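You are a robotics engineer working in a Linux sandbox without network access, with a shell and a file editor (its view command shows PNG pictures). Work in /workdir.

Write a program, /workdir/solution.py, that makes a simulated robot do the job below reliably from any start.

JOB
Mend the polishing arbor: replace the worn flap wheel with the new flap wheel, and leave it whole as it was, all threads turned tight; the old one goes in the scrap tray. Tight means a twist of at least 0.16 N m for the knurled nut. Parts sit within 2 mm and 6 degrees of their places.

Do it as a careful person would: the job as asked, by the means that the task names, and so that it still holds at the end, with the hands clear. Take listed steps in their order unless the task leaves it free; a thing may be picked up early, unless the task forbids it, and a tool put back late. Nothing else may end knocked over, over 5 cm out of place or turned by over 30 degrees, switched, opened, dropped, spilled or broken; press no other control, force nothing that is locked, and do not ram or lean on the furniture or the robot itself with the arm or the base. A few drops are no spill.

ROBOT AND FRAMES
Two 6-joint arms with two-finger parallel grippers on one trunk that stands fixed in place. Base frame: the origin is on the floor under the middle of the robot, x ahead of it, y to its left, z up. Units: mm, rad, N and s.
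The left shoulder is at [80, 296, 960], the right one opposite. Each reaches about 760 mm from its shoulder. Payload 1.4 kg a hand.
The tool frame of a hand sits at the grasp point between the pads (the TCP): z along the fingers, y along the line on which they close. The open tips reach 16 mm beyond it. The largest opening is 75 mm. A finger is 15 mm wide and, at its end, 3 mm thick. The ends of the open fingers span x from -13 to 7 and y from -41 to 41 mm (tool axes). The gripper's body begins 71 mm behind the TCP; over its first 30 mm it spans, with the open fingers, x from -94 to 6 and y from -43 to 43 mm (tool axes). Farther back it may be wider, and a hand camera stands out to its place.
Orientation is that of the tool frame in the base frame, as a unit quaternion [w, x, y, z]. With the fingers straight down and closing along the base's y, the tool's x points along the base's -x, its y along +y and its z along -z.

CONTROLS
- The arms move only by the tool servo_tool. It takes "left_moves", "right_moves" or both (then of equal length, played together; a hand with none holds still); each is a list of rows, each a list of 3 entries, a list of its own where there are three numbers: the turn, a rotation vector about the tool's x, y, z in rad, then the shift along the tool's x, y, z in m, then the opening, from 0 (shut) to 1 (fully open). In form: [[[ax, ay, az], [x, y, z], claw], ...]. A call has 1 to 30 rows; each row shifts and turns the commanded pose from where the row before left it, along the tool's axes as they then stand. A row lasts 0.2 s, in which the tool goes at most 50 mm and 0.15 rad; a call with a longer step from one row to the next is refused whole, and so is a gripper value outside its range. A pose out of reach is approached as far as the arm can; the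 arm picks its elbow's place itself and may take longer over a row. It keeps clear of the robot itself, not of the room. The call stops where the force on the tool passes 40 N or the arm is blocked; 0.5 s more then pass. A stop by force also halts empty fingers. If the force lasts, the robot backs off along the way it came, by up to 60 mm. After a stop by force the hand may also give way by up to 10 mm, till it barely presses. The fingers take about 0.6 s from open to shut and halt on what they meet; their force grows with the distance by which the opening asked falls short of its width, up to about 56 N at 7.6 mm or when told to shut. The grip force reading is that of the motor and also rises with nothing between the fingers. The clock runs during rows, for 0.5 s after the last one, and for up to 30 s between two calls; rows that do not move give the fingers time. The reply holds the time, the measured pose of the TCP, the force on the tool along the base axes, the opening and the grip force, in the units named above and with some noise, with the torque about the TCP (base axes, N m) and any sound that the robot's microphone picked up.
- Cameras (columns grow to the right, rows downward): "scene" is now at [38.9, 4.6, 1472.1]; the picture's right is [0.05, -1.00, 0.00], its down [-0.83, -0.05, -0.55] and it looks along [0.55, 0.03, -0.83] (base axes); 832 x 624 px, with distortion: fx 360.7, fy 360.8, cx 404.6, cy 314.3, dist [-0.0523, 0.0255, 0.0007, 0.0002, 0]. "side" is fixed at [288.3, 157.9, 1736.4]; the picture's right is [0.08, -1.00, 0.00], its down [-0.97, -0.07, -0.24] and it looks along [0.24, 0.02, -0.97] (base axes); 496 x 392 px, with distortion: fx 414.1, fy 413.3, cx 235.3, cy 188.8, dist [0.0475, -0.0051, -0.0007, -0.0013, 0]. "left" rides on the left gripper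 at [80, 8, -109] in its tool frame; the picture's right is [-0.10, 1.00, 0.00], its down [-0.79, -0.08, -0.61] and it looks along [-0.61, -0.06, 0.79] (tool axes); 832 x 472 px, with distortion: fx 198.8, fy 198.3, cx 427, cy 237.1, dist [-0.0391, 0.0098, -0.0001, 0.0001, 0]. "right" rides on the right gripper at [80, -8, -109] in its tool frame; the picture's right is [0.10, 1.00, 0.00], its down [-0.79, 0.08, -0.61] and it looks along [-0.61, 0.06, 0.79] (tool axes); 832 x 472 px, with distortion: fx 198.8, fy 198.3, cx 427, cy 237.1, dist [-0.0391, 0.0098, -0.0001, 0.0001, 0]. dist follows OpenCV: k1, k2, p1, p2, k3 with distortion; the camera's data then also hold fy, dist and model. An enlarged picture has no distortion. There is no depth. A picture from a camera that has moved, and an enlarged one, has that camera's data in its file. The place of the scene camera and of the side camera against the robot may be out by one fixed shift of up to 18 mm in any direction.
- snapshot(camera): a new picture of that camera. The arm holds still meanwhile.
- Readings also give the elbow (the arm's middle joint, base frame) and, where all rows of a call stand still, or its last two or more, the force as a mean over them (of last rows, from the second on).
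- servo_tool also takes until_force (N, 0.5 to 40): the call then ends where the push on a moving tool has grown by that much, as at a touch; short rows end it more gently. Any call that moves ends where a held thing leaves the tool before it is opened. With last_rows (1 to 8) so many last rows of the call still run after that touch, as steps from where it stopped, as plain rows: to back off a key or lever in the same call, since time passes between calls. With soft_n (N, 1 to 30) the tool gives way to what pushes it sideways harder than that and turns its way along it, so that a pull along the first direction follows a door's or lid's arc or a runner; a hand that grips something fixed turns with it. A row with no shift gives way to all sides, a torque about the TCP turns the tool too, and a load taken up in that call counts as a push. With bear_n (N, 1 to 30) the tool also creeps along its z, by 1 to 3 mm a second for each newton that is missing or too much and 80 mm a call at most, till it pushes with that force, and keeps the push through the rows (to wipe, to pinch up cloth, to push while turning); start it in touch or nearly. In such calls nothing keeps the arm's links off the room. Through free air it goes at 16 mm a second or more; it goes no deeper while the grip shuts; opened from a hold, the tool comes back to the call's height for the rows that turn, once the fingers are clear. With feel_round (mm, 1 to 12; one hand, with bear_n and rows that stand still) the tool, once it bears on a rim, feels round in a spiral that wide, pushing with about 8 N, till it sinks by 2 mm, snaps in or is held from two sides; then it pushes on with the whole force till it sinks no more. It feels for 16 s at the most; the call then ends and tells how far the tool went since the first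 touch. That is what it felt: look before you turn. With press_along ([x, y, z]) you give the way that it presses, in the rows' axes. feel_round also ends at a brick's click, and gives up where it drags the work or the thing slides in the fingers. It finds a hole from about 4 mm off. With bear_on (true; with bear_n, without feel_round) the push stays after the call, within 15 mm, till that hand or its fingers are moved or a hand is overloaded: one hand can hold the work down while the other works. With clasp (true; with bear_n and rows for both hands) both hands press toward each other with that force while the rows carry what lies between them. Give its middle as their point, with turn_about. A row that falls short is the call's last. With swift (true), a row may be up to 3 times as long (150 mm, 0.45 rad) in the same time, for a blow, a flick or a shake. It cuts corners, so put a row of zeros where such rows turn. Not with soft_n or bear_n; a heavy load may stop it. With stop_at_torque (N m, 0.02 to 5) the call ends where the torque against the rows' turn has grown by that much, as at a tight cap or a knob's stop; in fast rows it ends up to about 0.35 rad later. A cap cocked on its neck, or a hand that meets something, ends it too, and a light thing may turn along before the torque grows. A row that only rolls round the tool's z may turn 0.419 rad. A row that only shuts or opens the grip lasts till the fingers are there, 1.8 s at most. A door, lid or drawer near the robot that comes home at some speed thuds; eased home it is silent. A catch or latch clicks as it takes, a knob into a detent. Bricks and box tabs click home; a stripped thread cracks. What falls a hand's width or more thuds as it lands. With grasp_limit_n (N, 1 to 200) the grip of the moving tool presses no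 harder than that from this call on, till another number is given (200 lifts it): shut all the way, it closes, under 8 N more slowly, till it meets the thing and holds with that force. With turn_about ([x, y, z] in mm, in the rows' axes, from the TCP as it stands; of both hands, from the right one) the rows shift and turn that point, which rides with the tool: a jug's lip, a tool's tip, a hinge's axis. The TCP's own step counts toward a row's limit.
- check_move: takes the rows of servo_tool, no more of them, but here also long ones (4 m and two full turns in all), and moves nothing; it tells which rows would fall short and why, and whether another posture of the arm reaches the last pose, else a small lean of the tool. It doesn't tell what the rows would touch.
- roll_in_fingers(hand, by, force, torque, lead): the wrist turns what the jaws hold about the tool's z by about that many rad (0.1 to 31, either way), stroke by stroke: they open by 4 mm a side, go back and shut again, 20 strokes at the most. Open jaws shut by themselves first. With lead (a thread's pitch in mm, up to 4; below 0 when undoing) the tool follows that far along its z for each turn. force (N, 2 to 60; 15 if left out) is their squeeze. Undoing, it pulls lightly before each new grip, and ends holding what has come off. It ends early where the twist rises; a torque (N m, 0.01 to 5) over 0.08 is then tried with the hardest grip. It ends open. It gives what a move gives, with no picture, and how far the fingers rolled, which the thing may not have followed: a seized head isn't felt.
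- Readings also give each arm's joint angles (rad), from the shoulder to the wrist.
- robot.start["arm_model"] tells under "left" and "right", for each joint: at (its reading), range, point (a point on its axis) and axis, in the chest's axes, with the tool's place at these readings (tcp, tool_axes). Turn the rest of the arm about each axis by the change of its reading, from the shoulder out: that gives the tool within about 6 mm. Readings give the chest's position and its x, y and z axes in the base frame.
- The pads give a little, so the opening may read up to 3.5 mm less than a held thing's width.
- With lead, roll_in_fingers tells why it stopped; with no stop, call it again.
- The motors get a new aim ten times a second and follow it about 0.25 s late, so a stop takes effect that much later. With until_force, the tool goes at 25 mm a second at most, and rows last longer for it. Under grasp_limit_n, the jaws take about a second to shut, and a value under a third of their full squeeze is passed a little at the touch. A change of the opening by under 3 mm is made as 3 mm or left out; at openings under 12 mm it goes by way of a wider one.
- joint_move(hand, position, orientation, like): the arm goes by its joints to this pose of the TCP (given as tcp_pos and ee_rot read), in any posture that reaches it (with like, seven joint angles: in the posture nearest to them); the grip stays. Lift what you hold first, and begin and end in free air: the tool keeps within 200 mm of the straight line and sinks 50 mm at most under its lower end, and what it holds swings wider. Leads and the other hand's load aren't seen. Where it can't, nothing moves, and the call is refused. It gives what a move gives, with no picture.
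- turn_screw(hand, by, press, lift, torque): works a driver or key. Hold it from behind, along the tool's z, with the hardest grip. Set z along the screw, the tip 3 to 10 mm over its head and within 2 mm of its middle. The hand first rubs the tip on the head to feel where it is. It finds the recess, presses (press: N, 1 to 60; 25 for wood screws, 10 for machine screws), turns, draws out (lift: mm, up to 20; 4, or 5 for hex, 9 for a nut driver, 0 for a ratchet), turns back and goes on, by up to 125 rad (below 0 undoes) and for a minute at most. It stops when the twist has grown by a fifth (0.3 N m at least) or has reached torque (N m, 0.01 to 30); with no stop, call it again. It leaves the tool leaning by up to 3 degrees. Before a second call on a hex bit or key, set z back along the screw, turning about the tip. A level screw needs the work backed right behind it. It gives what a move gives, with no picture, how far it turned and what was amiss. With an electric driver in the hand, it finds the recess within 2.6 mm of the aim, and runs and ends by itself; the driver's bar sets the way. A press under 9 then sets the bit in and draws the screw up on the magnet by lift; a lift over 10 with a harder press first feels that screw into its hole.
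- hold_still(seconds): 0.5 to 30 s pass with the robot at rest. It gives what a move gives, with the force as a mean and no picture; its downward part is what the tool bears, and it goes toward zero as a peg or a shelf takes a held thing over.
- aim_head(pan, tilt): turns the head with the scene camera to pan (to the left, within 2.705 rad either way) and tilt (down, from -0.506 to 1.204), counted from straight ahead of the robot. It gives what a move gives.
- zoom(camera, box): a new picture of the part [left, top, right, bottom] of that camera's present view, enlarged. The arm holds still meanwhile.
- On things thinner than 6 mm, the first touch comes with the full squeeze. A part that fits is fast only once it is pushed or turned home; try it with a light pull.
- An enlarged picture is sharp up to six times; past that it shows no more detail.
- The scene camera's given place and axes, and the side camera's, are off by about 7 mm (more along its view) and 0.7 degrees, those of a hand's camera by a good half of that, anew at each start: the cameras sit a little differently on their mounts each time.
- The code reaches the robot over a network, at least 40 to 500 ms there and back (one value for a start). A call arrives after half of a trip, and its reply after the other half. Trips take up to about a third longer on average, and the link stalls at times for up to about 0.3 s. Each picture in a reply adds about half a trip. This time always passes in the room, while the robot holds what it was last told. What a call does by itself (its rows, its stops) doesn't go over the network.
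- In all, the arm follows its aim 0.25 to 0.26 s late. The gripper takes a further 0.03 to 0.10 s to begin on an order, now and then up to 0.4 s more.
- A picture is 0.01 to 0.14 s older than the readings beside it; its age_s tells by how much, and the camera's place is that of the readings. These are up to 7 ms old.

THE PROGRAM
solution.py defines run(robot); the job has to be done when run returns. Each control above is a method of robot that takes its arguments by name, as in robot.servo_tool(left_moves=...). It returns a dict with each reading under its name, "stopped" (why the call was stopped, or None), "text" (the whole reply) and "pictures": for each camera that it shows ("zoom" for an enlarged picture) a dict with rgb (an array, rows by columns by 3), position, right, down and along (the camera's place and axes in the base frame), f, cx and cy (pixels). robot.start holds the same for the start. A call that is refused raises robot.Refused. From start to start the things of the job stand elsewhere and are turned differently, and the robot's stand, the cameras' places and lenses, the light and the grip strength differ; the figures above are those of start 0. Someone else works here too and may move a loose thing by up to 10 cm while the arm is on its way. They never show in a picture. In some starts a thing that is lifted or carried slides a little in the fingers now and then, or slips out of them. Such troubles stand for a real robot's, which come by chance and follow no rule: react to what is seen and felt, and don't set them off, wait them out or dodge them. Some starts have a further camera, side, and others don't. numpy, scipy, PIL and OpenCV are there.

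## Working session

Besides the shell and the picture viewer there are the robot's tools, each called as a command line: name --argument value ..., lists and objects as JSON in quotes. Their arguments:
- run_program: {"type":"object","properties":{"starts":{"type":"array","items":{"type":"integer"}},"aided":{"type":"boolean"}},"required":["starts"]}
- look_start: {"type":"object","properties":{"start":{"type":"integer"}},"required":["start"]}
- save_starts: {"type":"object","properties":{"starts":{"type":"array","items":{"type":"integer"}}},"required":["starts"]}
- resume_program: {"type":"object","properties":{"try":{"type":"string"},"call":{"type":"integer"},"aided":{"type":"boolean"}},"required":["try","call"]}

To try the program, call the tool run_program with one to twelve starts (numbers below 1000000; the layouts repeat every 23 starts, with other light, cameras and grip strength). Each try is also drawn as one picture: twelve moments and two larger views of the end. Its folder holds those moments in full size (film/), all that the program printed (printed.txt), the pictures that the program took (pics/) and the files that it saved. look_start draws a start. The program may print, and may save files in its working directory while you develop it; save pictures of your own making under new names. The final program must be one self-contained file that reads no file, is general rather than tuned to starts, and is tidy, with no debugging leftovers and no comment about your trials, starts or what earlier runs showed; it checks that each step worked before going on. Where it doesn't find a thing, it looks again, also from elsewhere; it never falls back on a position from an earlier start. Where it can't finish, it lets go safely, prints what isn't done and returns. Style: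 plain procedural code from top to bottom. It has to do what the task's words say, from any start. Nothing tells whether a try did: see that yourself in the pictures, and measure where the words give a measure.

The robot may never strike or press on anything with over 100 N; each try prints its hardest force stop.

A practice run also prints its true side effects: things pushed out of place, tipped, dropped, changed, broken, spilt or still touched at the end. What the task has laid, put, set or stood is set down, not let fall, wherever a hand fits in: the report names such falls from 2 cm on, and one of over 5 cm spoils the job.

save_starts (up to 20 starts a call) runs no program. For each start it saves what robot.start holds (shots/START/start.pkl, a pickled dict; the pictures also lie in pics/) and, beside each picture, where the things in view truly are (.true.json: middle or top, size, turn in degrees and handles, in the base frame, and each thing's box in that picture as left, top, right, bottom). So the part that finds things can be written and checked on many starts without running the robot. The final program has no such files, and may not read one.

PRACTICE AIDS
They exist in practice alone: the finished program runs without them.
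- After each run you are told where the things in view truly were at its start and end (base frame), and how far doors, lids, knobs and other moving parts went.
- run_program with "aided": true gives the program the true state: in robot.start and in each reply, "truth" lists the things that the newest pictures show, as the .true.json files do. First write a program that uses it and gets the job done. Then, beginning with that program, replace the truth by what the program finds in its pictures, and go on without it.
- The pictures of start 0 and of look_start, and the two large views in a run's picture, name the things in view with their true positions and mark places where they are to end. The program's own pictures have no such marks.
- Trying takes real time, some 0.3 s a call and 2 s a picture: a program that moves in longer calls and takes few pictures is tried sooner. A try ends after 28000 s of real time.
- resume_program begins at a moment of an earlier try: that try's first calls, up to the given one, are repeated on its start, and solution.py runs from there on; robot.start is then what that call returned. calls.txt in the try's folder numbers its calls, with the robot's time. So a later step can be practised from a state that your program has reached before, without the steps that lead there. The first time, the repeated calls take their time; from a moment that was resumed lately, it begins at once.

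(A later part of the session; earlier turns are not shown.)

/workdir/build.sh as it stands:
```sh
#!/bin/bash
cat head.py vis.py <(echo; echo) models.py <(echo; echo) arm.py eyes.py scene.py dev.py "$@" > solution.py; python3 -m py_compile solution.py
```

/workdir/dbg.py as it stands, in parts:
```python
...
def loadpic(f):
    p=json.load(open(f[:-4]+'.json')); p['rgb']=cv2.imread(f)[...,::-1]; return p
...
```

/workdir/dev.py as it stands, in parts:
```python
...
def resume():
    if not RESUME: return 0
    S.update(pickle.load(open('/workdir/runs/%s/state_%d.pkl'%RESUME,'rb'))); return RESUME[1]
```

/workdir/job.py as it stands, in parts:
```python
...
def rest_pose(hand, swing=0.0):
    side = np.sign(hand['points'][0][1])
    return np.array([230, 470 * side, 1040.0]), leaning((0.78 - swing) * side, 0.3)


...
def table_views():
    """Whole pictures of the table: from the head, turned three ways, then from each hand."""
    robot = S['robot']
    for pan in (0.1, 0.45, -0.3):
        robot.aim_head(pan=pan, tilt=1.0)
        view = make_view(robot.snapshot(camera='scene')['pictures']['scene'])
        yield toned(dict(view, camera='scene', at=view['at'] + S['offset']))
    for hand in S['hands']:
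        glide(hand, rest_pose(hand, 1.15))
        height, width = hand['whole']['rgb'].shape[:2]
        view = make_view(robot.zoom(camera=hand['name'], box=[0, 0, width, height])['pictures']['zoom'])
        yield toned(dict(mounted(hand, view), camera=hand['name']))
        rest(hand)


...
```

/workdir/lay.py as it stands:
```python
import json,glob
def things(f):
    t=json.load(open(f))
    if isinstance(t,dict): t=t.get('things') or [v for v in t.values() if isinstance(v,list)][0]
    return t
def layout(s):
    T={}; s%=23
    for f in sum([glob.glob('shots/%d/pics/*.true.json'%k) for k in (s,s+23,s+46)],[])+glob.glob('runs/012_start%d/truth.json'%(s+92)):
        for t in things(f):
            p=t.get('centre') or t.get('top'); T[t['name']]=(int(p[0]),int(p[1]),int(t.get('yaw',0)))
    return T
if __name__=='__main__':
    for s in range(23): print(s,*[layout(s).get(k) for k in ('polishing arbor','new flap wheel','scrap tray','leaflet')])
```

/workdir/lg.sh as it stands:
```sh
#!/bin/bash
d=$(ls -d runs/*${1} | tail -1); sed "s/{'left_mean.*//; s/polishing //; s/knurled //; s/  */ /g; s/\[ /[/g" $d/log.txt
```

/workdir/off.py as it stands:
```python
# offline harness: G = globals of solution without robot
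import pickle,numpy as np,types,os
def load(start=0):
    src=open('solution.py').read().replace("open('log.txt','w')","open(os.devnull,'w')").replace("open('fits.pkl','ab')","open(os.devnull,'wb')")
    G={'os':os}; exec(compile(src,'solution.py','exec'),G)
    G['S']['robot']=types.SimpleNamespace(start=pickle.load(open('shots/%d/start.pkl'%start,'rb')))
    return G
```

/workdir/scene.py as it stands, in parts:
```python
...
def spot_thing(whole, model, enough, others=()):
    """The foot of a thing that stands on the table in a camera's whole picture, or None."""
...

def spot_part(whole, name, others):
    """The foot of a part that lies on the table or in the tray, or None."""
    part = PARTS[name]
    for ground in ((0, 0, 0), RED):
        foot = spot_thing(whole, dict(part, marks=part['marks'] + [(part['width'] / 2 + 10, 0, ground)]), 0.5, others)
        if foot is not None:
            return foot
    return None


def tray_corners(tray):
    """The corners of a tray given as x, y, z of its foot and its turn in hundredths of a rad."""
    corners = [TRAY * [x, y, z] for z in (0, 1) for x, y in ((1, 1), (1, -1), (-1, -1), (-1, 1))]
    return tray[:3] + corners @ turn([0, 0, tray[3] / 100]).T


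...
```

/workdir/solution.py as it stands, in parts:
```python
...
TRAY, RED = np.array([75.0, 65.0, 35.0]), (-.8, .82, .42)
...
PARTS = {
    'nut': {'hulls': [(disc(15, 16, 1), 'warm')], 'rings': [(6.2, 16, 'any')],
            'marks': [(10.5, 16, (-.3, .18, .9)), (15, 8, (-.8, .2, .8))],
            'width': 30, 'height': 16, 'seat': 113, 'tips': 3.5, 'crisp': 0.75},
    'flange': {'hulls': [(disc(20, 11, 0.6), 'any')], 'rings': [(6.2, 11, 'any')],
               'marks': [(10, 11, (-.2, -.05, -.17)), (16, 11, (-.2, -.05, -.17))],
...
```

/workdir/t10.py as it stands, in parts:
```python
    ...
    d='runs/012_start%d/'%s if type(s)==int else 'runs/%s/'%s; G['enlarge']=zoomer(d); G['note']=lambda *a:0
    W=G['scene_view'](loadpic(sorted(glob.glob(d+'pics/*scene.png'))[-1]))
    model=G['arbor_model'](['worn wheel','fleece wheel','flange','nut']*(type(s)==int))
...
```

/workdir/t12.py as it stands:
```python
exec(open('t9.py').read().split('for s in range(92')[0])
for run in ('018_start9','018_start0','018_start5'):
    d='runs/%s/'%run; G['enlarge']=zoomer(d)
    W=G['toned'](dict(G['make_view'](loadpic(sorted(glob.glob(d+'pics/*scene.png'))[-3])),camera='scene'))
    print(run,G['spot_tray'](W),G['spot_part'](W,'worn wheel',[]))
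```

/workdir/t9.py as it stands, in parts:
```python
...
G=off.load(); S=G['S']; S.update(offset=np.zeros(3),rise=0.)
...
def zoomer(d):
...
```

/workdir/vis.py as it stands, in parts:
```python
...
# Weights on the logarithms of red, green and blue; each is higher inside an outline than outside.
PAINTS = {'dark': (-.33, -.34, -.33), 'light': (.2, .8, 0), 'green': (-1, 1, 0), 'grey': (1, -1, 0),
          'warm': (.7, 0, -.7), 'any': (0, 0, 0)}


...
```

```bash
cd /workdir && cat t9.py | head -40; ./lg.sh 018_start9 | grep -v '^ \.' | tail -30; ls runs/018_start9/pics | tail -12
```

```text
from dbg import *
from lay import layout
import off,sys,time
G=off.load(); S=G['S']; S.update(offset=np.zeros(3),rise=0.)
G['note']=lambda *a:print('    ',*[round(float(x),2) if isinstance(x,(float,np.floating)) else x for x in a])
G['keep']=lambda *a:0
ims=[]
def zoomer(d):
    def enlarge(cam,view,points,pad=8,most=6):
        best=None
        for f in sorted(glob.glob(d+'pics/*zoom.png')):
            v=G['make_view'](loadpic(f))
            if np.linalg.norm(v['at']-view['at'])>1: continue
            px=G['project'](v,np.array(points))
            if (px>0).all() and (px<v['rgb'].shape[1::-1]).all() and (best is None or v['f']>best['f']): best=v
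        return dict(best or view)
    return enlarge
for s in range(92,104):
    d='runs/012_start%d/'%s; T=layout(s); G['enlarge']=zoomer(d)
    W=G['scene_view'](loadpic(glob.glob(d+'pics/006*.png')[0])); t0=time.time()
    model=G['arbor_model'](['worn wheel','fleece wheel','flange','nut'])
    a=S['arbor']=G['spot_thing'](W,model); sol=G['solids_of'](model,a,G['UP'])
    w=G['spot_thing'](W,G['PARTS']['new wheel'],sol); t=G['spot_tray'](W)
    print(s,a[:2]-T['polishing arbor'][:2],w[:2]-T['new flap wheel'][:2],t[:2]-T['scrap tray'][:2],int(np.degrees(t[3]/100)-T['scrap tray'][2]+90)%180-90,[n for n in ('nut','flange','fleece wheel','worn wheel') if (G.update(note=lambda *a:0) or G['spot_thing'](W,G['PARTS'][n],sol)) is not None])
    G['note']=lambda *a:print('    ',*[round(float(x),2) if isinstance(x,(float,np.floating)) else x for x in a])
    c=G['bare_table'](W); p=G['project'](W,G['GRID']).astype(np.float32); im=cv2.remap(W['rgb'],p[...,0],p[...,1],1)[...,::-1].copy()
    im[c>0,0]+=40; im[c>55,1]+=50; ims.append(cv2.resize(im.clip(0,255).astype(np.uint8)[::-1,::-1],None,fx=2,fy=2))
cv2.imwrite('v/a.png',np.vstack([np.hstack(ims[i:i+3]) for i in range(0,12,3)]))
spot [344. 364. 740.] 0.353 -> [348.35 376.09 731.04] 0.134 0.297
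 fit#299 [344. 332. 740.] -> [329.17 326.5 751.17] [-0. 0.] 0.062
spot [344. 332. 740.] 0.349 -> [329.17 326.5 751.17] 0.062 0.294
tray [604. -176. 740. 0.] -> [588. -160. 740. 156.] 0.524 1.0
 fit#300 [340. 308. 740.] -> [339.06 308.71 723.85] [0. -0.] 0.08
spot [340. 308. 740.] 0.354 -> [339.06 308.71 723.85] 0.08 0.288
 fit#301 [344. 260. 740.] -> [342.79 264.62 716.37] [0. 0.] 0.076
spot [344. 260. 740.] 0.354 -> [342.79 264.62 716.37] 0.076 0.284
 fit#302 [232. 140. 740.] -> [235.58 150.15 729.76] [0. -0.] 0.004
spot [232. 140. 740.] 0.353 -> [235.58 150.15 729.76] 0.004 0.337
 fit#303 [348. 180. 740.] -> [335.45 172.77 753.98] [-0. 0.] 0.04
spot [348. 180. 740.] 0.348 -> [335.45 172.77 753.98] 0.04 0.299
tray [620. -188. 740. 0.] -> [594. -198. 740. 160.] 0.506 1.0
 fit#304 [220. 416. 740.] -> [216.05 412.46 727.57] [-0. -0.] 0.0
spot [220. 416. 740.] 0.372 -> [216.05 412.46 727.57] 0.0 0.354
 fit#305 [224. 384. 740.] -> [217.63 385.06 760.71] [0. -0.] 0.0
spot [224. 384. 740.] 0.359 -> [217.63 385.06 760.71] 0.0 0.345
 fit#306 [220. 316. 740.] -> [215.7 320.57 747.54] [0. -0.] 0.0
spot [220. 316. 740.] 0.357 -> [215.7 320.57 747.54] 0.0 0.339
 fit#307 [220. 352. 740.] -> [213.54 351.12 749.59] [0. -0.] 0.0
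spot [220. 352. 740.] 0.354 -> [213.54 351.12 749.59] 0.0 0.332
tray [692. -140. 740. 0.] -> [654. -148. 740. 64.] 0.241 1.0
 fit#308 [236. -452. 740.] -> [234.21 -461.14 763.99] [0. -0.] 0.067
spot [236. -452. 740.] 0.422 -> [234.21 -461.14 763.99] 0.067 0.346
 fit#309 [272. -116. 740.] -> [267.89 -118.16 749.1 ] [-0. 0.] 0.058
spot [272. -116. 740.] 0.386 -> [267.89 -118.16 749.1 ] 0.058 0.327
 fit#310 [244. -556. 740.] -> [238.11 -546.97 763.54] [0. 0.] 0.054
spot [244. -556. 740.] 0.382 -> [238.11 -546.97 763.54] 0.054 0.299
 fit#311 [208. -408. 740.] -> [205.82 -406.66 721.52] [0. -0.] 0.031
spot [208. -408. 740.] 0.376 -> [205.82 -406.66 721.52] 0.031 0.322
499_zoom.json
499_zoom.png
500_zoom.json
500_zoom.png
501_zoom.json
501_zoom.png
502_zoom.json
502_zoom.png
503_zoom.json
503_zoom.png
504_zoom.json
504_zoom.png
```

```bash
cd /workdir && ./lg.sh 018_start9 | grep -n "CHECKPOINT\|TIGHT" ; tail -60 runs/018_start9/calls.txt | cut -c1-160 | head -40; ls runs/018_start9/pics | grep scene | tail -4
```

```text
269:CHECKPOINT 1 t 269.7
305:CHECKPOINT 2 t 293.3
344:CHECKPOINT 3 t 323.0
444:CHECKPOINT 4 t 398.3
538:CHECKPOINT 5 t 463.3
597:CHECKPOINT 6 t 498.2
659:CHECKPOINT 7 t 537.1
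718:CHECKPOINT 8 t 566.5
953:TIGHT [0.13 -0.16 0.43] t 811.6
397 786.5 s zoom
398 789.8 s servo_tool
399 791.6 s servo_tool
400 792.8 s servo_tool
401 794.0 s servo_tool
402 795.2 s servo_tool
403 796.6 s servo_tool
404 797.8 s servo_tool
405 799.1 s servo_tool
406 800.3 s servo_tool
407 801.3 s servo_tool
408 806.5 s servo_tool
409 806.6 s zoom
410 809.8 s servo_tool
411 811.6 s servo_tool
412 813.6 s servo_tool
413 813.8 s zoom
414 815.4 s servo_tool
415 818.1 s servo_tool
416 818.9 s joint_move
417 820.0 s aim_head
418 820.1 s snapshot
419 820.7 s zoom
420 821.1 s zoom
421 821.8 s zoom
422 822.0 s zoom
423 822.3 s zoom
424 822.5 s zoom
425 824.0 s aim_head
426 824.1 s snapshot
427 824.3 s zoom
428 825.0 s zoom
429 825.2 s zoom
430 825.5 s zoom
431 825.8 s zoom
432 827.5 s aim_head
433 827.7 s snapshot
434 827.9 s zoom
435 828.5 s zoom
436 828.7 s zoom
476_scene.json
476_scene.png
483_scene.json
483_scene.png
```

```bash
cd /workdir && python3 -c "
from PIL import Image
import glob
fs=sorted(glob.glob('runs/018_start9/pics/*'))
print([f.split('/')[-1] for f in fs if f.endswith('png')][-40:])
a=Image.open('runs/018_start9/pics/469_scene.png'); b=Image.open('runs/018_start9/pics/471_zoom.png')
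im=Image.new('RGB',(1664,624)); im.paste(a,(0,0)); im.paste(b,(832,0)); im.save('v/a.png')"
```

```text
['423_zoom.png', '427_zoom.png', '431_zoom.png', '435_zoom.png', '438_zoom.png', '442_zoom.png', '446_zoom.png', '459_zoom.png', '463_zoom.png', '468_scene.png', '469_zoom.png', '470_zoom.png', '471_zoom.png', '472_zoom.png', '473_zoom.png', '474_zoom.png', '476_scene.png', '477_zoom.png', '478_zoom.png', '479_zoom.png', '480_zoom.png', '481_zoom.png', '483_scene.png', '484_zoom.png', '485_zoom.png', '486_zoom.png', '487_zoom.png', '488_zoom.png', '490_zoom.png', '491_zoom.png', '492_zoom.png', '493_zoom.png', '494_zoom.png', '495_zoom.png', '499_zoom.png', '500_zoom.png', '501_zoom.png', '502_zoom.png', '503_zoom.png', '504_zoom.png']Traceback (most recent call last):
  File "<string>", line 6, in <module>
    a=Image.open('runs/018_start9/pics/469_scene.png'); b=Image.open('runs/018_start9/pics/471_zoom.png')
    fp = builtins.open(filename, "rb")
FileNotFoundError: [Errno 2] No such file or directory: 'runs/018_start9/pics/469_scene.png'
```

View /workdir/v/a.png

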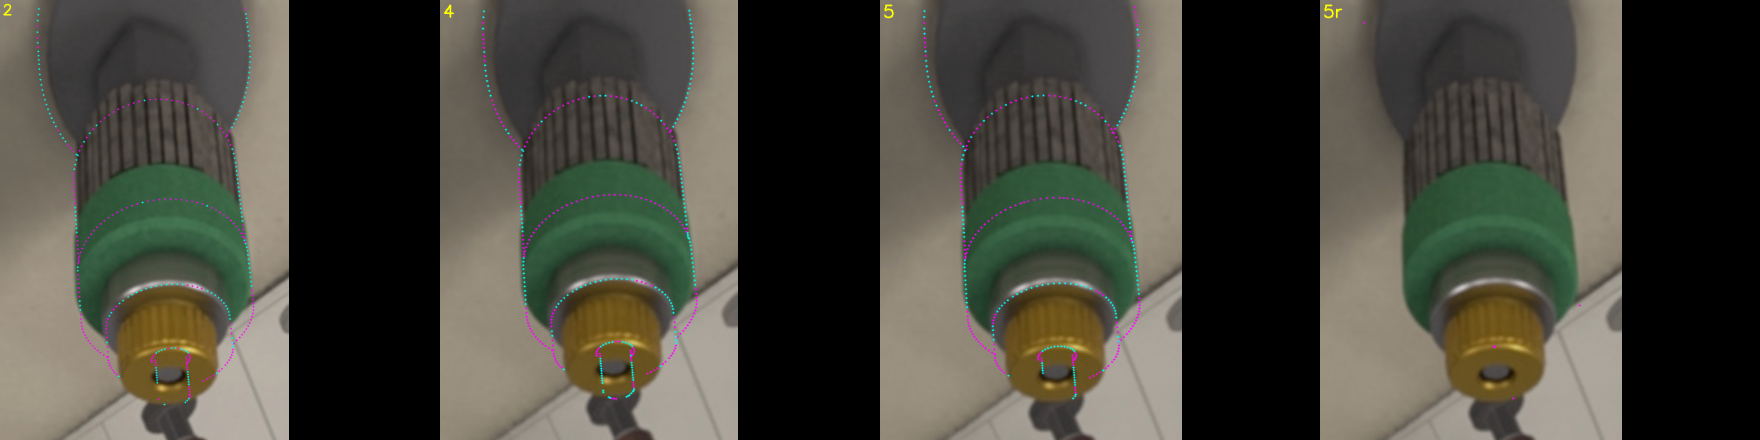

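```bash
cd /workdir && python3 -c "
from PIL import Image
a=Image.open('runs/018_start9/pics/468_scene.png'); b=Image.open('runs/018_start9/pics/470_zoom.png')
im=Image.new('RGB',(1664,624)); im.paste(a,(0,0)); im.paste(b,(832,0)); im.save('v/a.png')"
```

```text
(no output)
```

View /workdir/v/a.png

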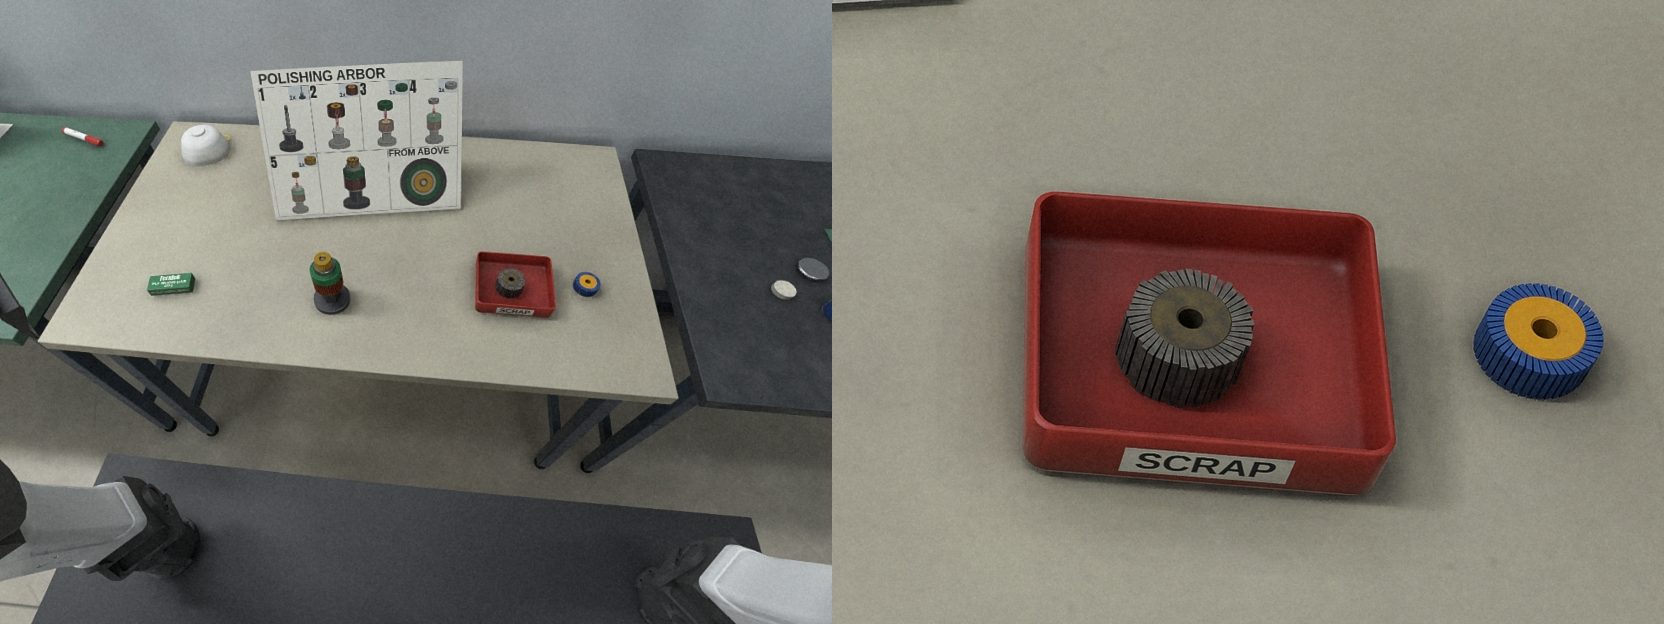

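```bash
cd /workdir && python3 - <<'E'
import re
s=open('scene.py').read()
old=s[s.index("def spot_part("):s.index("def tray_corners(")]
new='''def spot_part(whole, name, others):
    """The foot of a part that lies on the table or in the tray, or None."""
    part = PARTS[name]
    beside = part['width'] / 2 + 10
    on_table = dict(part, marks=part['marks'] + [(beside, 0, (0, 0, 0))])
    on_red = dict(part, marks=part['marks'] + [(beside, 0, RED)], hulls=[(part['hulls'][0][0], 'green')])
    foot = spot_thing(whole, on_table, 0.5, others)
    return spot_thing(whole, on_red, 0.4, others) if foot is None else foot


'''
open('scene.py','w').write(s.replace(old,new))
s=open('job.py').read()
s=s.replace("rest_pose(hand, 1.15)","rest_pose(hand, 1.0)")
open('job.py','w').write(s)
s=open('vis.py').read()
s=s.replace(" 'grey': (1, -1, 0),\n          'warm': (.7, 0, -.7),"," 'warm': (.7, 0, -.7),\n         ")
open('vis.py','w').write(s)
E
./build.sh job.py; grep -n "PAINTS =" -A2 solution.py; python3 t12.py 2>&1 | tail -30
```

```text
21:PAINTS = {'dark': (-.33, -.34, -.33), 'light': (.2, .8, 0), 'green': (-1, 1, 0), 'warm': (.7, 0, -.7),
22-          'any': (0, 0, 0)}
23-
     tray [ 600. -172.  740.    0.] -> [ 586. -156.  740.  154.] 0.88 1.0
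     spot [340. 296. 740.] 0.36 -> [325.12 291.62 753.74] 0.08 0.29
     spot [340. 328. 740.] 0.36 -> [340.99 334.7  718.99] 0.09 0.29
     spot [236. 112. 740.] 0.35 -> [230.08 110.27 760.35] 0.01 0.33
     spot [236. 148. 740.] 0.35 -> [233.05 154.21 726.18] 0.01 0.33
     spot [ 588. -152.  740.] 0.42 -> [ 595.22 -155.1   743.84] 0.05 0.05
     spot [304. 316. 740.] 0.23 -> [298.33 315.13 759.52] 0.01 0.24
     spot [340. 296. 740.] 0.23 -> [333.46 292.76 757.05] 0.04 0.21
     spot [272. 328. 740.] 0.23 -> [265.37 334.85 721.34] 0.16 0.2
018_start9 [ 586. -156.  740.  154.] None
     tray [ 552. -132.  740.    0.] -> [ 540. -116.  740.  158.] 0.85 1.0
     spot [288. 336. 740.] 0.37 -> [289.22 343.41 719.86] 0.07 0.34
     spot [288. 304. 740.] 0.36 -> [276.4  295.97 753.95] 0.08 0.32
     spot [ 312. -308.  740.] 0.35 -> [ 305.39 -311.4   735.38] 0.05 0.24
     spot [240. 348. 740.] 0.35 -> [238.85 356.81 718.29] 0.03 0.34
     spot [ 552. -116.  740.] 0.44 -> [ 547.2  -118.63  760.69] 0.07 0.05
     spot [ 544. -212.  740.] 0.23 -> [ 547.23 -220.6   740.49] 0.16 0.19
     spot [244. 352. 740.] 0.22 -> [239.19 359.8  737.95] 0.0 0.2
     spot [272. 340. 740.] 0.22 -> [273.39 336.43 761.15] 0.03 0.22
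018_start0 [ 540. -116.  740.  158.] None
     tray [ 396. -292.  740.    0.] -> [ 390. -274.  740.  158.] 0.81 1.0
     spot [ 672. -344.  740.] 0.38 -> [ 691.08 -354.12  729.61] 0.04 0.44
     spot [ 636. -332.  740.] 0.36 -> [ 632.55 -328.17  760.64] 0.04 0.42
     spot [ 700. -356.  740.] 0.35 -> [ 712.11 -363.04  726.26] 0.05 0.42
     spot [ 608. -320.  740.] 0.34 -> [ 603.9  -316.88  760.06] 0.04 0.42
     spot [ 392. -276.  740.] 0.47 -> [ 392.18 -276.45  762.56] 0.04 0.05
     spot [ 412. -364.  740.] 0.21 -> [ 397.36 -361.34  753.65] 0.12 0.22
     spot [ 356. -360.  740.] 0.2 -> [ 361.65 -375.66  721.23] 0.08 0.2
     spot [ 676. -348.  740.] 0.18 -> [ 670.45 -343.93  758.02] 0.0 0.22
018_start5 [ 390. -274.  740.  158.] None
```

```bash
cd /workdir && cat > t12.py <<'E'
exec(open('t9.py').read().split('for s in range(92')[0].replace("if np.linalg.norm(v['at']","if f<AFTER[0] or np.linalg.norm(v['at']"))
AFTER=['']
for run in ('018_start9','018_start0','018_start5'):
    d='runs/%s/'%run; G['enlarge']=zoomer(d); AFTER[0]=sorted(glob.glob(d+'pics/*scene.png'))[-3]
    W=G['toned'](dict(G['make_view'](loadpic(AFTER[0])),camera='scene'))
    print(run,G['spot_tray'](W),G['spot_part'](W,'worn wheel',[]))
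E
python3 t12.py
```

```text
     tray [ 600. -172.  740.    0.] -> [ 586. -156.  740.  154.] 0.88 1.0
     spot [340. 296. 740.] 0.36 -> [325.12 291.62 753.74] 0.08 0.29
     spot [340. 328. 740.] 0.36 -> [340.99 334.7  718.99] 0.09 0.29
     spot [236. 112. 740.] 0.35 -> [230.08 110.27 760.35] 0.01 0.33
     spot [236. 148. 740.] 0.35 -> [233.05 154.21 726.18] 0.01 0.33
     spot [ 588. -152.  740.] 0.42 -> [ 593.98 -152.01  730.49] 0.66 0.47
018_start9 [ 586. -156.  740.  154.] [ 586.83 -149.95  740.  ]
     tray [ 552. -132.  740.    0.] -> [ 540. -116.  740.  158.] 0.85 1.0
     spot [288. 336. 740.] 0.37 -> [289.22 343.41 719.86] 0.07 0.34
     spot [288. 304. 740.] 0.36 -> [276.4  295.97 753.95] 0.08 0.32
     spot [ 312. -308.  740.] 0.35 -> [ 305.39 -311.4   735.38] 0.05 0.24
     spot [240. 348. 740.] 0.35 -> [238.85 356.81 718.29] 0.03 0.34
     spot [ 552. -116.  740.] 0.44 -> [ 549.2  -120.4   735.58] 0.79 0.46
018_start0 [ 540. -116.  740.  158.] [ 546.12 -119.62  740.  ]
     tray [ 396. -292.  740.    0.] -> [ 390. -274.  740.  158.] 0.8 1.0
     spot [ 672. -344.  740.] 0.38 -> [ 691.08 -354.12  729.61] 0.04 0.44
     spot [ 636. -332.  740.] 0.36 -> [ 632.55 -328.17  760.64] 0.04 0.42
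     spot [ 700. -356.  740.] 0.35 -> [ 712.11 -363.04  726.26] 0.05 0.42
     spot [ 608. -320.  740.] 0.34 -> [ 603.9  -316.88  760.06] 0.04 0.42
     spot [ 392. -276.  740.] 0.47 -> [ 393.92 -283.45  726.69] 0.83 0.54
018_start5 [ 390. -274.  740.  158.] [ 387.53 -278.24  740.  ]
```

```bash
cd /workdir && sed -i 's/on_red, 0.4, others/on_red, 0.3, others/' scene.py && ./build.sh job.py
```

```text
(no output)
```

run_program --starts '[3,4,6,7,8,10,11,12]' --aided true

```text
start 3: the program ran to its end; ended at 959 s after 470 calls; force stops 0; side effects: none; picture: runs/019_start3/film.png
truly, at the start (base frame, mm): polishing arbor middle [411.0, 62.0, 804.0], turned -125.0 degrees; new flap wheel middle [550.0, 21.0, 755.0], turned -49.0 degrees; fleece wheel middle [411.0, 62.0, 832.0], turned -125.0 degrees; arbor flange middle [411.0, 62.0, 847.0], turned -125.0 degrees; knurled nut middle [411.0, 62.0, 861.0], turned -125.0 degrees; worn flap wheel middle [411.0, 62.0, 807.0], turned -125.0 degrees; scrap tray top [476.0, -125.0, 744.0], turned -46.0 degrees; scrap tray middle [476.0, -125.0, 757.0], turned -46.0 degrees; small flap wheel middle [138.0, -364.0, 750.0], turned -148.0 degrees; leaflet middle [626.0, -306.0, 873.0], turned -139.0 degrees
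truly, at the end (base frame, mm): polishing arbor middle [413.0, 64.0, 804.0], turned -128.0 degrees; new flap wheel middle [413.0, 64.0, 807.0], turned -33.0 degrees; fleece wheel middle [413.0, 64.0, 832.0], turned -129.0 degrees; arbor flange middle [413.0, 64.0, 847.0], turned -129.0 degrees; knurled nut middle [413.0, 64.0, 861.0], turned -11.0 degrees; worn flap wheel middle [481.0, -118.0, 759.0], turned 180.0 degrees; scrap tray top [476.0, -125.0, 744.0], turned -46.0 degrees; small flap wheel middle [138.0, -364.0, 750.0], turned -148.0 degrees

start 4: the program ran to its end; ended at 911 s after 483 calls; force stops 0; side effects: none; picture: runs/019_start4/film.png
truly, at the start (base frame, mm): polishing arbor middle [482.0, 94.0, 804.0], turned -124.0 degrees; new flap wheel middle [358.0, 45.0, 755.0], turned -12.0 degrees; fleece wheel middle [482.0, 94.0, 832.0], turned -124.0 degrees; arbor flange middle [482.0, 94.0, 847.0], turned -124.0 degrees; knurled nut middle [482.0, 94.0, 861.0], turned -124.0 degrees; worn flap wheel middle [482.0, 94.0, 807.0], turned -124.0 degrees; scrap tray top [435.0, -310.0, 744.0], turned -90.0 degrees; polishing compound bar middle [375.0, 380.0, 750.0], turned -79.0 degrees; scrap tray middle [435.0, -310.0, 757.0], turned -90.0 degrees; leaflet middle [663.0, 68.0, 873.0], turned -94.0 degrees
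truly, at the end (base frame, mm): polishing arbor middle [483.0, 94.0, 804.0], turned -125.0 degrees; new flap wheel middle [483.0, 94.0, 807.0], turned -1.0 degrees; fleece wheel middle [483.0, 94.0, 832.0], turned -124.0 degrees; arbor flange middle [483.0, 94.0, 847.0], turned -124.0 degrees; knurled nut middle [483.0, 94.0, 861.0], turned 0.0 degrees; worn flap wheel middle [442.0, -309.0, 759.0], turned 142.0 degrees; scrap tray top [435.0, -310.0, 744.0], turned -90.0 degrees; polishing compound bar middle [375.0, 380.0, 750.0], turned -79.0 degrees; small flap wheel middle [455.0, -460.0, 750.0], turned -103.0 degrees; scrap tray middle [435.0, -310.0, 757.0], turned -90.0 degrees

start 6: the program ran to its end; ended at 1049 s after 569 calls; force stops 0; side effects: none; picture: runs/019_start6/film.png
truly, at the start (base frame, mm): polishing arbor middle [516.0, 34.0, 804.0], turned -77.0 degrees; new flap wheel middle [471.0, 253.0, 755.0], turned 8.0 degrees; fleece wheel middle [516.0, 34.0, 832.0], turned -77.0 degrees; arbor flange middle [516.0, 34.0, 847.0], turned -77.0 degrees; knurled nut middle [516.0, 34.0, 861.0], turned -77.0 degrees; worn flap wheel middle [516.0, 34.0, 807.0], turned -77.0 degrees; scrap tray top [485.0, -310.0, 744.0], turned -90.0 degrees; polishing compound bar middle [425.0, 380.0, 750.0], turned -79.0 degrees; scrap tray middle [485.0, -310.0, 757.0], turned -90.0 degrees
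truly, at the end (base frame, mm): polishing arbor middle [519.0, 33.0, 804.0], turned -82.0 degrees; new flap wheel middle [520.0, 32.0, 807.0], turned -30.0 degrees; fleece wheel middle [519.0, 32.0, 832.0], turned -82.0 degrees; arbor flange middle [519.0, 32.0, 847.0], turned -84.0 degrees; knurled nut middle [519.0, 33.0, 861.0], turned 66.0 degrees; worn flap wheel middle [497.0, -303.0, 759.0], turned -144.0 degrees; scrap tray top [485.0, -310.0, 744.0], turned -90.0 degrees; polishing compound bar middle [425.0, 380.0, 750.0], turned -79.0 degrees; small flap wheel middle [505.0, -460.0, 750.0], turned -103.0 degrees; scrap tray middle [485.0, -310.0, 757.0], turned -90.0 degrees

start 7: the program ran to its end; ended at 959 s after 472 calls; force stops 0; side effects: none; picture: runs/019_start7/film.png
truly, at the start (base frame, mm): polishing arbor middle [482.0, 87.0, 804.0], turned -116.0 degrees; new flap wheel middle [555.0, 340.0, 755.0], turned -3.0 degrees; fleece wheel middle [482.0, 87.0, 832.0], turned -116.0 degrees; arbor flange middle [482.0, 87.0, 847.0], turned -116.0 degrees; knurled nut middle [482.0, 87.0, 861.0], turned -116.0 degrees; worn flap wheel middle [482.0, 87.0, 807.0], turned -116.0 degrees; scrap tray top [485.0, -160.0, 744.0], turned -90.0 degrees; scrap tray middle [485.0, -160.0, 757.0], turned -90.0 degrees; polishing compound bar middle [425.0, 530.0, 750.0], turned -79.0 degrees; small flap wheel middle [505.0, -310.0, 750.0], turned -103.0 degrees
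truly, at the end (base frame, mm): polishing arbor middle [483.0, 92.0, 804.0], turned -121.0 degrees; new flap wheel middle [483.0, 92.0, 807.0], turned -45.0 degrees; fleece wheel middle [483.0, 92.0, 832.0], turned -122.0 degrees; arbor flange middle [483.0, 92.0, 847.0], turned -122.0 degrees; knurled nut middle [483.0, 92.0, 861.0], turned -12.0 degrees; worn flap wheel middle [498.0, -163.0, 759.0], turned -157.0 degrees; scrap tray top [485.0, -160.0, 744.0], turned -90.0 degrees; polishing compound bar middle [425.0, 530.0, 750.0], turned -79.0 degrees; small flap wheel middle [505.0, -310.0, 750.0], turned -103.0 degrees

start 8: the program ran to its end; ended at 1081 s after 495 calls; force stops 0; side effects: none; picture: runs/019_start8/film.png
truly, at the start (base frame, mm): polishing arbor middle [502.0, 41.0, 804.0], turned -125.0 degrees; new flap wheel middle [524.0, 262.0, 755.0], turned -166.0 degrees; fleece wheel middle [502.0, 41.0, 832.0], turned -125.0 degrees; arbor flange middle [502.0, 41.0, 847.0], turned -125.0 degrees; knurled nut middle [502.0, 41.0, 861.0], turned -125.0 degrees; worn flap wheel middle [502.0, 41.0, 807.0], turned -125.0 degrees; scrap tray top [535.0, -210.0, 744.0], turned -90.0 degrees; scrap tray middle [535.0, -210.0, 757.0], turned -90.0 degrees; polishing compound bar middle [475.0, 480.0, 750.0], turned -79.0 degrees
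truly, at the end (base frame, mm): polishing arbor middle [502.0, 40.0, 804.0], turned -124.0 degrees; new flap wheel middle [503.0, 40.0, 807.0], turned 167.0 degrees; fleece wheel middle [503.0, 40.0, 832.0], turned -124.0 degrees; arbor flange middle [503.0, 40.0, 847.0], turned -124.0 degrees; knurled nut middle [502.0, 40.0, 861.0], turned 15.0 degrees; worn flap wheel middle [541.0, -210.0, 759.0], turned -154.0 degrees; scrap tray top [535.0, -210.0, 744.0], turned -90.0 degrees; polishing compound bar middle [475.0, 480.0, 750.0], turned -79.0 degrees

start 10: the program ran to its end; ended at 926 s after 502 calls; force stops 0; side effects: none; picture: runs/019_start10/film.png
truly, at the start (base frame, mm): polishing arbor middle [462.0, 48.0, 804.0], turned 172.0 degrees; new flap wheel middle [598.0, 79.0, 755.0], turned 179.0 degrees; fleece wheel middle [462.0, 48.0, 832.0], turned 172.0 degrees; arbor flange middle [462.0, 48.0, 847.0], turned 172.0 degrees; knurled nut middle [462.0, 48.0, 861.0], turned 172.0 degrees; worn flap wheel middle [462.0, 48.0, 807.0], turned 172.0 degrees; scrap tray top [300.0, -244.0, 744.0], turned -135.0 degrees; scrap tray middle [300.0, -244.0, 757.0], turned -135.0 degrees; small flap wheel middle [209.0, -364.0, 750.0], turned -148.0 degrees; leaflet middle [685.0, -178.0, 873.0], turned -131.0 degrees
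truly, at the end (base frame, mm): polishing arbor middle [462.0, 50.0, 804.0], turned 173.0 degrees; new flap wheel middle [463.0, 50.0, 807.0], turned 175.0 degrees; fleece wheel middle [463.0, 50.0, 832.0], turned 165.0 degrees; arbor flange middle [462.0, 50.0, 847.0], turned 172.0 degrees; knurled nut middle [462.0, 50.0, 861.0], turned -64.0 degrees; worn flap wheel middle [292.0, -247.0, 759.0], turned 121.0 degrees; scrap tray top [300.0, -244.0, 744.0], turned -135.0 degrees; small flap wheel middle [209.0, -364.0, 750.0], turned -148.0 degrees; scrap tray middle [300.0, -244.0, 757.0], turned -135.0 degrees

start 11: the program ran to its end; ended at 924 s after 506 calls; force stops 0; side effects: none; picture: runs/019_start11/film.png
truly, at the start (base frame, mm): polishing arbor middle [393.0, 124.0, 804.0], turned -127.0 degrees; new flap wheel middle [429.0, 236.0, 755.0], turned 165.0 degrees; fleece wheel middle [393.0, 124.0, 832.0], turned -127.0 degrees; arbor flange middle [393.0, 124.0, 847.0], turned -127.0 degrees; knurled nut middle [393.0, 124.0, 861.0], turned -127.0 degrees; worn flap wheel middle [393.0, 124.0, 807.0], turned -127.0 degrees; scrap tray top [435.0, -260.0, 744.0], turned -90.0 degrees; scrap tray middle [435.0, -260.0, 757.0], turned -90.0 degrees; polishing compound bar middle [375.0, 430.0, 750.0], turned -79.0 degrees
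truly, at the end (base frame, mm): polishing arbor middle [389.0, 130.0, 804.0], turned -115.0 degrees; new flap wheel middle [389.0, 130.0, 807.0], turned 119.0 degrees; fleece wheel middle [389.0, 130.0, 832.0], turned -114.0 degrees; arbor flange middle [389.0, 130.0, 847.0], turned -116.0 degrees; knurled nut middle [389.0, 130.0, 861.0], turned 0.0 degrees; worn flap wheel middle [439.0, -261.0, 759.0], turned -153.0 degrees; scrap tray top [435.0, -260.0, 744.0], turned -90.0 degrees; polishing compound bar middle [375.0, 430.0, 750.0], turned -79.0 degrees; small flap wheel middle [455.0, -410.0, 750.0], turned -103.0 degrees; scrap tray middle [435.0, -260.0, 757.0], turned -90.0 degrees

start 12: the program ran to its end; ended at 798 s after 417 calls; force stops 0; side effects: none; picture: runs/019_start12/film.png
truly, at the start (base frame, mm): polishing arbor middle [396.0, 162.0, 804.0], turned -10.0 degrees; new flap wheel middle [346.0, 277.0, 755.0], turned -52.0 degrees; fleece wheel middle [396.0, 162.0, 832.0], turned -10.0 degrees; arbor flange middle [396.0, 162.0, 847.0], turned -10.0 degrees; knurled nut middle [396.0, 162.0, 861.0], turned -10.0 degrees; worn flap wheel middle [396.0, 162.0, 807.0], turned -10.0 degrees; scrap tray top [512.0, -10.0, 744.0], turned -59.0 degrees; small flap wheel middle [455.0, -410.0, 750.0], turned -103.0 degrees; polishing compound bar middle [375.0, 430.0, 750.0], turned -79.0 degrees; scrap tray middle [512.0, -10.0, 757.0], turned -59.0 degrees; leaflet middle [769.0, -73.0, 873.0], turned -81.0 degrees
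truly, at the end (base frame, mm): polishing arbor middle [396.0, 163.0, 804.0], turned -10.0 degrees; new flap wheel middle [396.0, 163.0, 807.0], turned -83.0 degrees; fleece wheel middle [396.0, 163.0, 832.0], turned -74.0 degrees; arbor flange middle [396.0, 163.0, 847.0], turned -9.0 degrees; knurled nut middle [396.0, 163.0, 861.0], turned -154.0 degrees; worn flap wheel middle [516.0, -11.0, 759.0], turned 7.0 degrees; scrap tray top [512.0, -10.0, 744.0], turned -59.0 degrees; polishing compound bar middle [375.0, 430.0, 750.0], turned -79.0 degrees; small flap wheel middle [455.0, -410.0, 750.0], turned -103.0 degrees
```

```bash
cd /workdir; for s in 3 4 6 7 8 10 11 12; do echo "== $s"; cat runs/019_start$s/printed.txt | head -5; ./lg.sh 019_start$s | grep "SLIP\|TROUBLE\|DONE\|TIGHT" | cut -c1-150; ./lg.sh 019_start$s | grep "^twist" | awk '{printf "%s ", $2} END {print "dragged", $3}'; done
```

```text
== 3
SLIP nut a thing is not where it was t 15.8
TIGHT t 947.5
DONE t 953.4
0.08 0.05 0.07 0.01 0.03 -0.03 -0.02 0.01 -0.05 0.04 0.04 0.05 0.02 0.04 -0.03 0.01 0.13 0.22 0.29 0.32 dragged 0.239
== 4
TIGHT t 901.8
DONE t 906.9
0.01 0.04 0.07 -0.01 0.0 0.0 -0.02 -0.03 -0.05 0.05 0.01 0.02 0.0 0.02 -0.02 -0.01 -0.03 -0.04 0.06 0.04 0.02 0.05 -0.02 0.01 0.07 0.2 0.22 0.22 0.31 0.32 dragged 0.508
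== 6
SLIP flange stopped in row 5 (left hand): the held thing left the tool; the commanded pose is now the measured one t 568.8
TIGHT t 1039.2
DONE t 1045.0
0.07 0.05 0.04 0.03 -0.02 0.02 -0.03 0.07 0.07 0.03 0.03 0.03 -0.01 0.01 0.06 0.06 0.04 0.0 -0.02 0.02 0.11 0.19 0.26 0.23 0.32 0.27 0.28 0.29 dragged 0.502
== 7
SLIP new wheel the new wheel sticks on the shaft t 488.2
TIGHT t 947.5
DONE t 953.5
0.01 0.02 0.01 0.01 0.01 0.0 0.04 0.24 0.22 0.3 0.24 0.29 0.27 0.29 0.28 dragged 0.651
== 8
SLIP worn wheel a thing is not where it was t 448.9
TIGHT t 1066.5
DONE t 1073.3
0.065 0.035 0.015 0.005 -0.035 -0.045 -0.085 -0.055 0.035 0.065 0.025 0.015 -0.015 0.015 0.165 0.165 0.305 0.295 dragged 0.498
== 10
SLIP worn wheel the worn wheel does not come to stand t 384.9
SLIP worn wheel the worn wheel does not come to stand t 399.1
SLIP worn wheel the worn wheel does not come to stand t 413.5
SLIP worn wheel the worn wheel does not come to stand t 428.2
TIGHT t 914.8
DONE t 922.0
0.03 0.03 0.05 0.04 0.03 0.0 0.04 0.0 0.01 0.03 0.01 0.02 0.04 0.05 0.02 0.19 0.21 0.21 0.3 0.28 dragged 0.543
== 11
SLIP worn wheel the fingers missed the worn wheel t 383.1
SLIP new wheel stopped in row 5 (left hand): the held thing left the tool; the commanded pose is now the measured one t 447.4
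SLIP new wheel stopped in row 5 (left hand): the held thing left the tool; the commanded pose is now the measured one t 472.1
TIGHT t 912.5
DONE t 919.6
-0.01 -0.02 -0.04 0.02 0.04 0.04 0.01 0.01 -0.02 -0.05 0.01 -0.01 -0.04 -0.01 0.02 0.15 0.16 0.22 0.28 0.3 dragged 0.581
== 12
SLIP fleece wheel a thing is not where it was t 417.8
TIGHT t 788.6
DONE t 793.5
0.01 -0.05 0.03 -0.04 0.06 0.01 0.03 0.03 0.02 0.01 0.01 0.06 0.02 0.02 0.06 0.04 0.14 0.19 0.17 0.23 0.27 0.36 0.31 dragged 0.463
```

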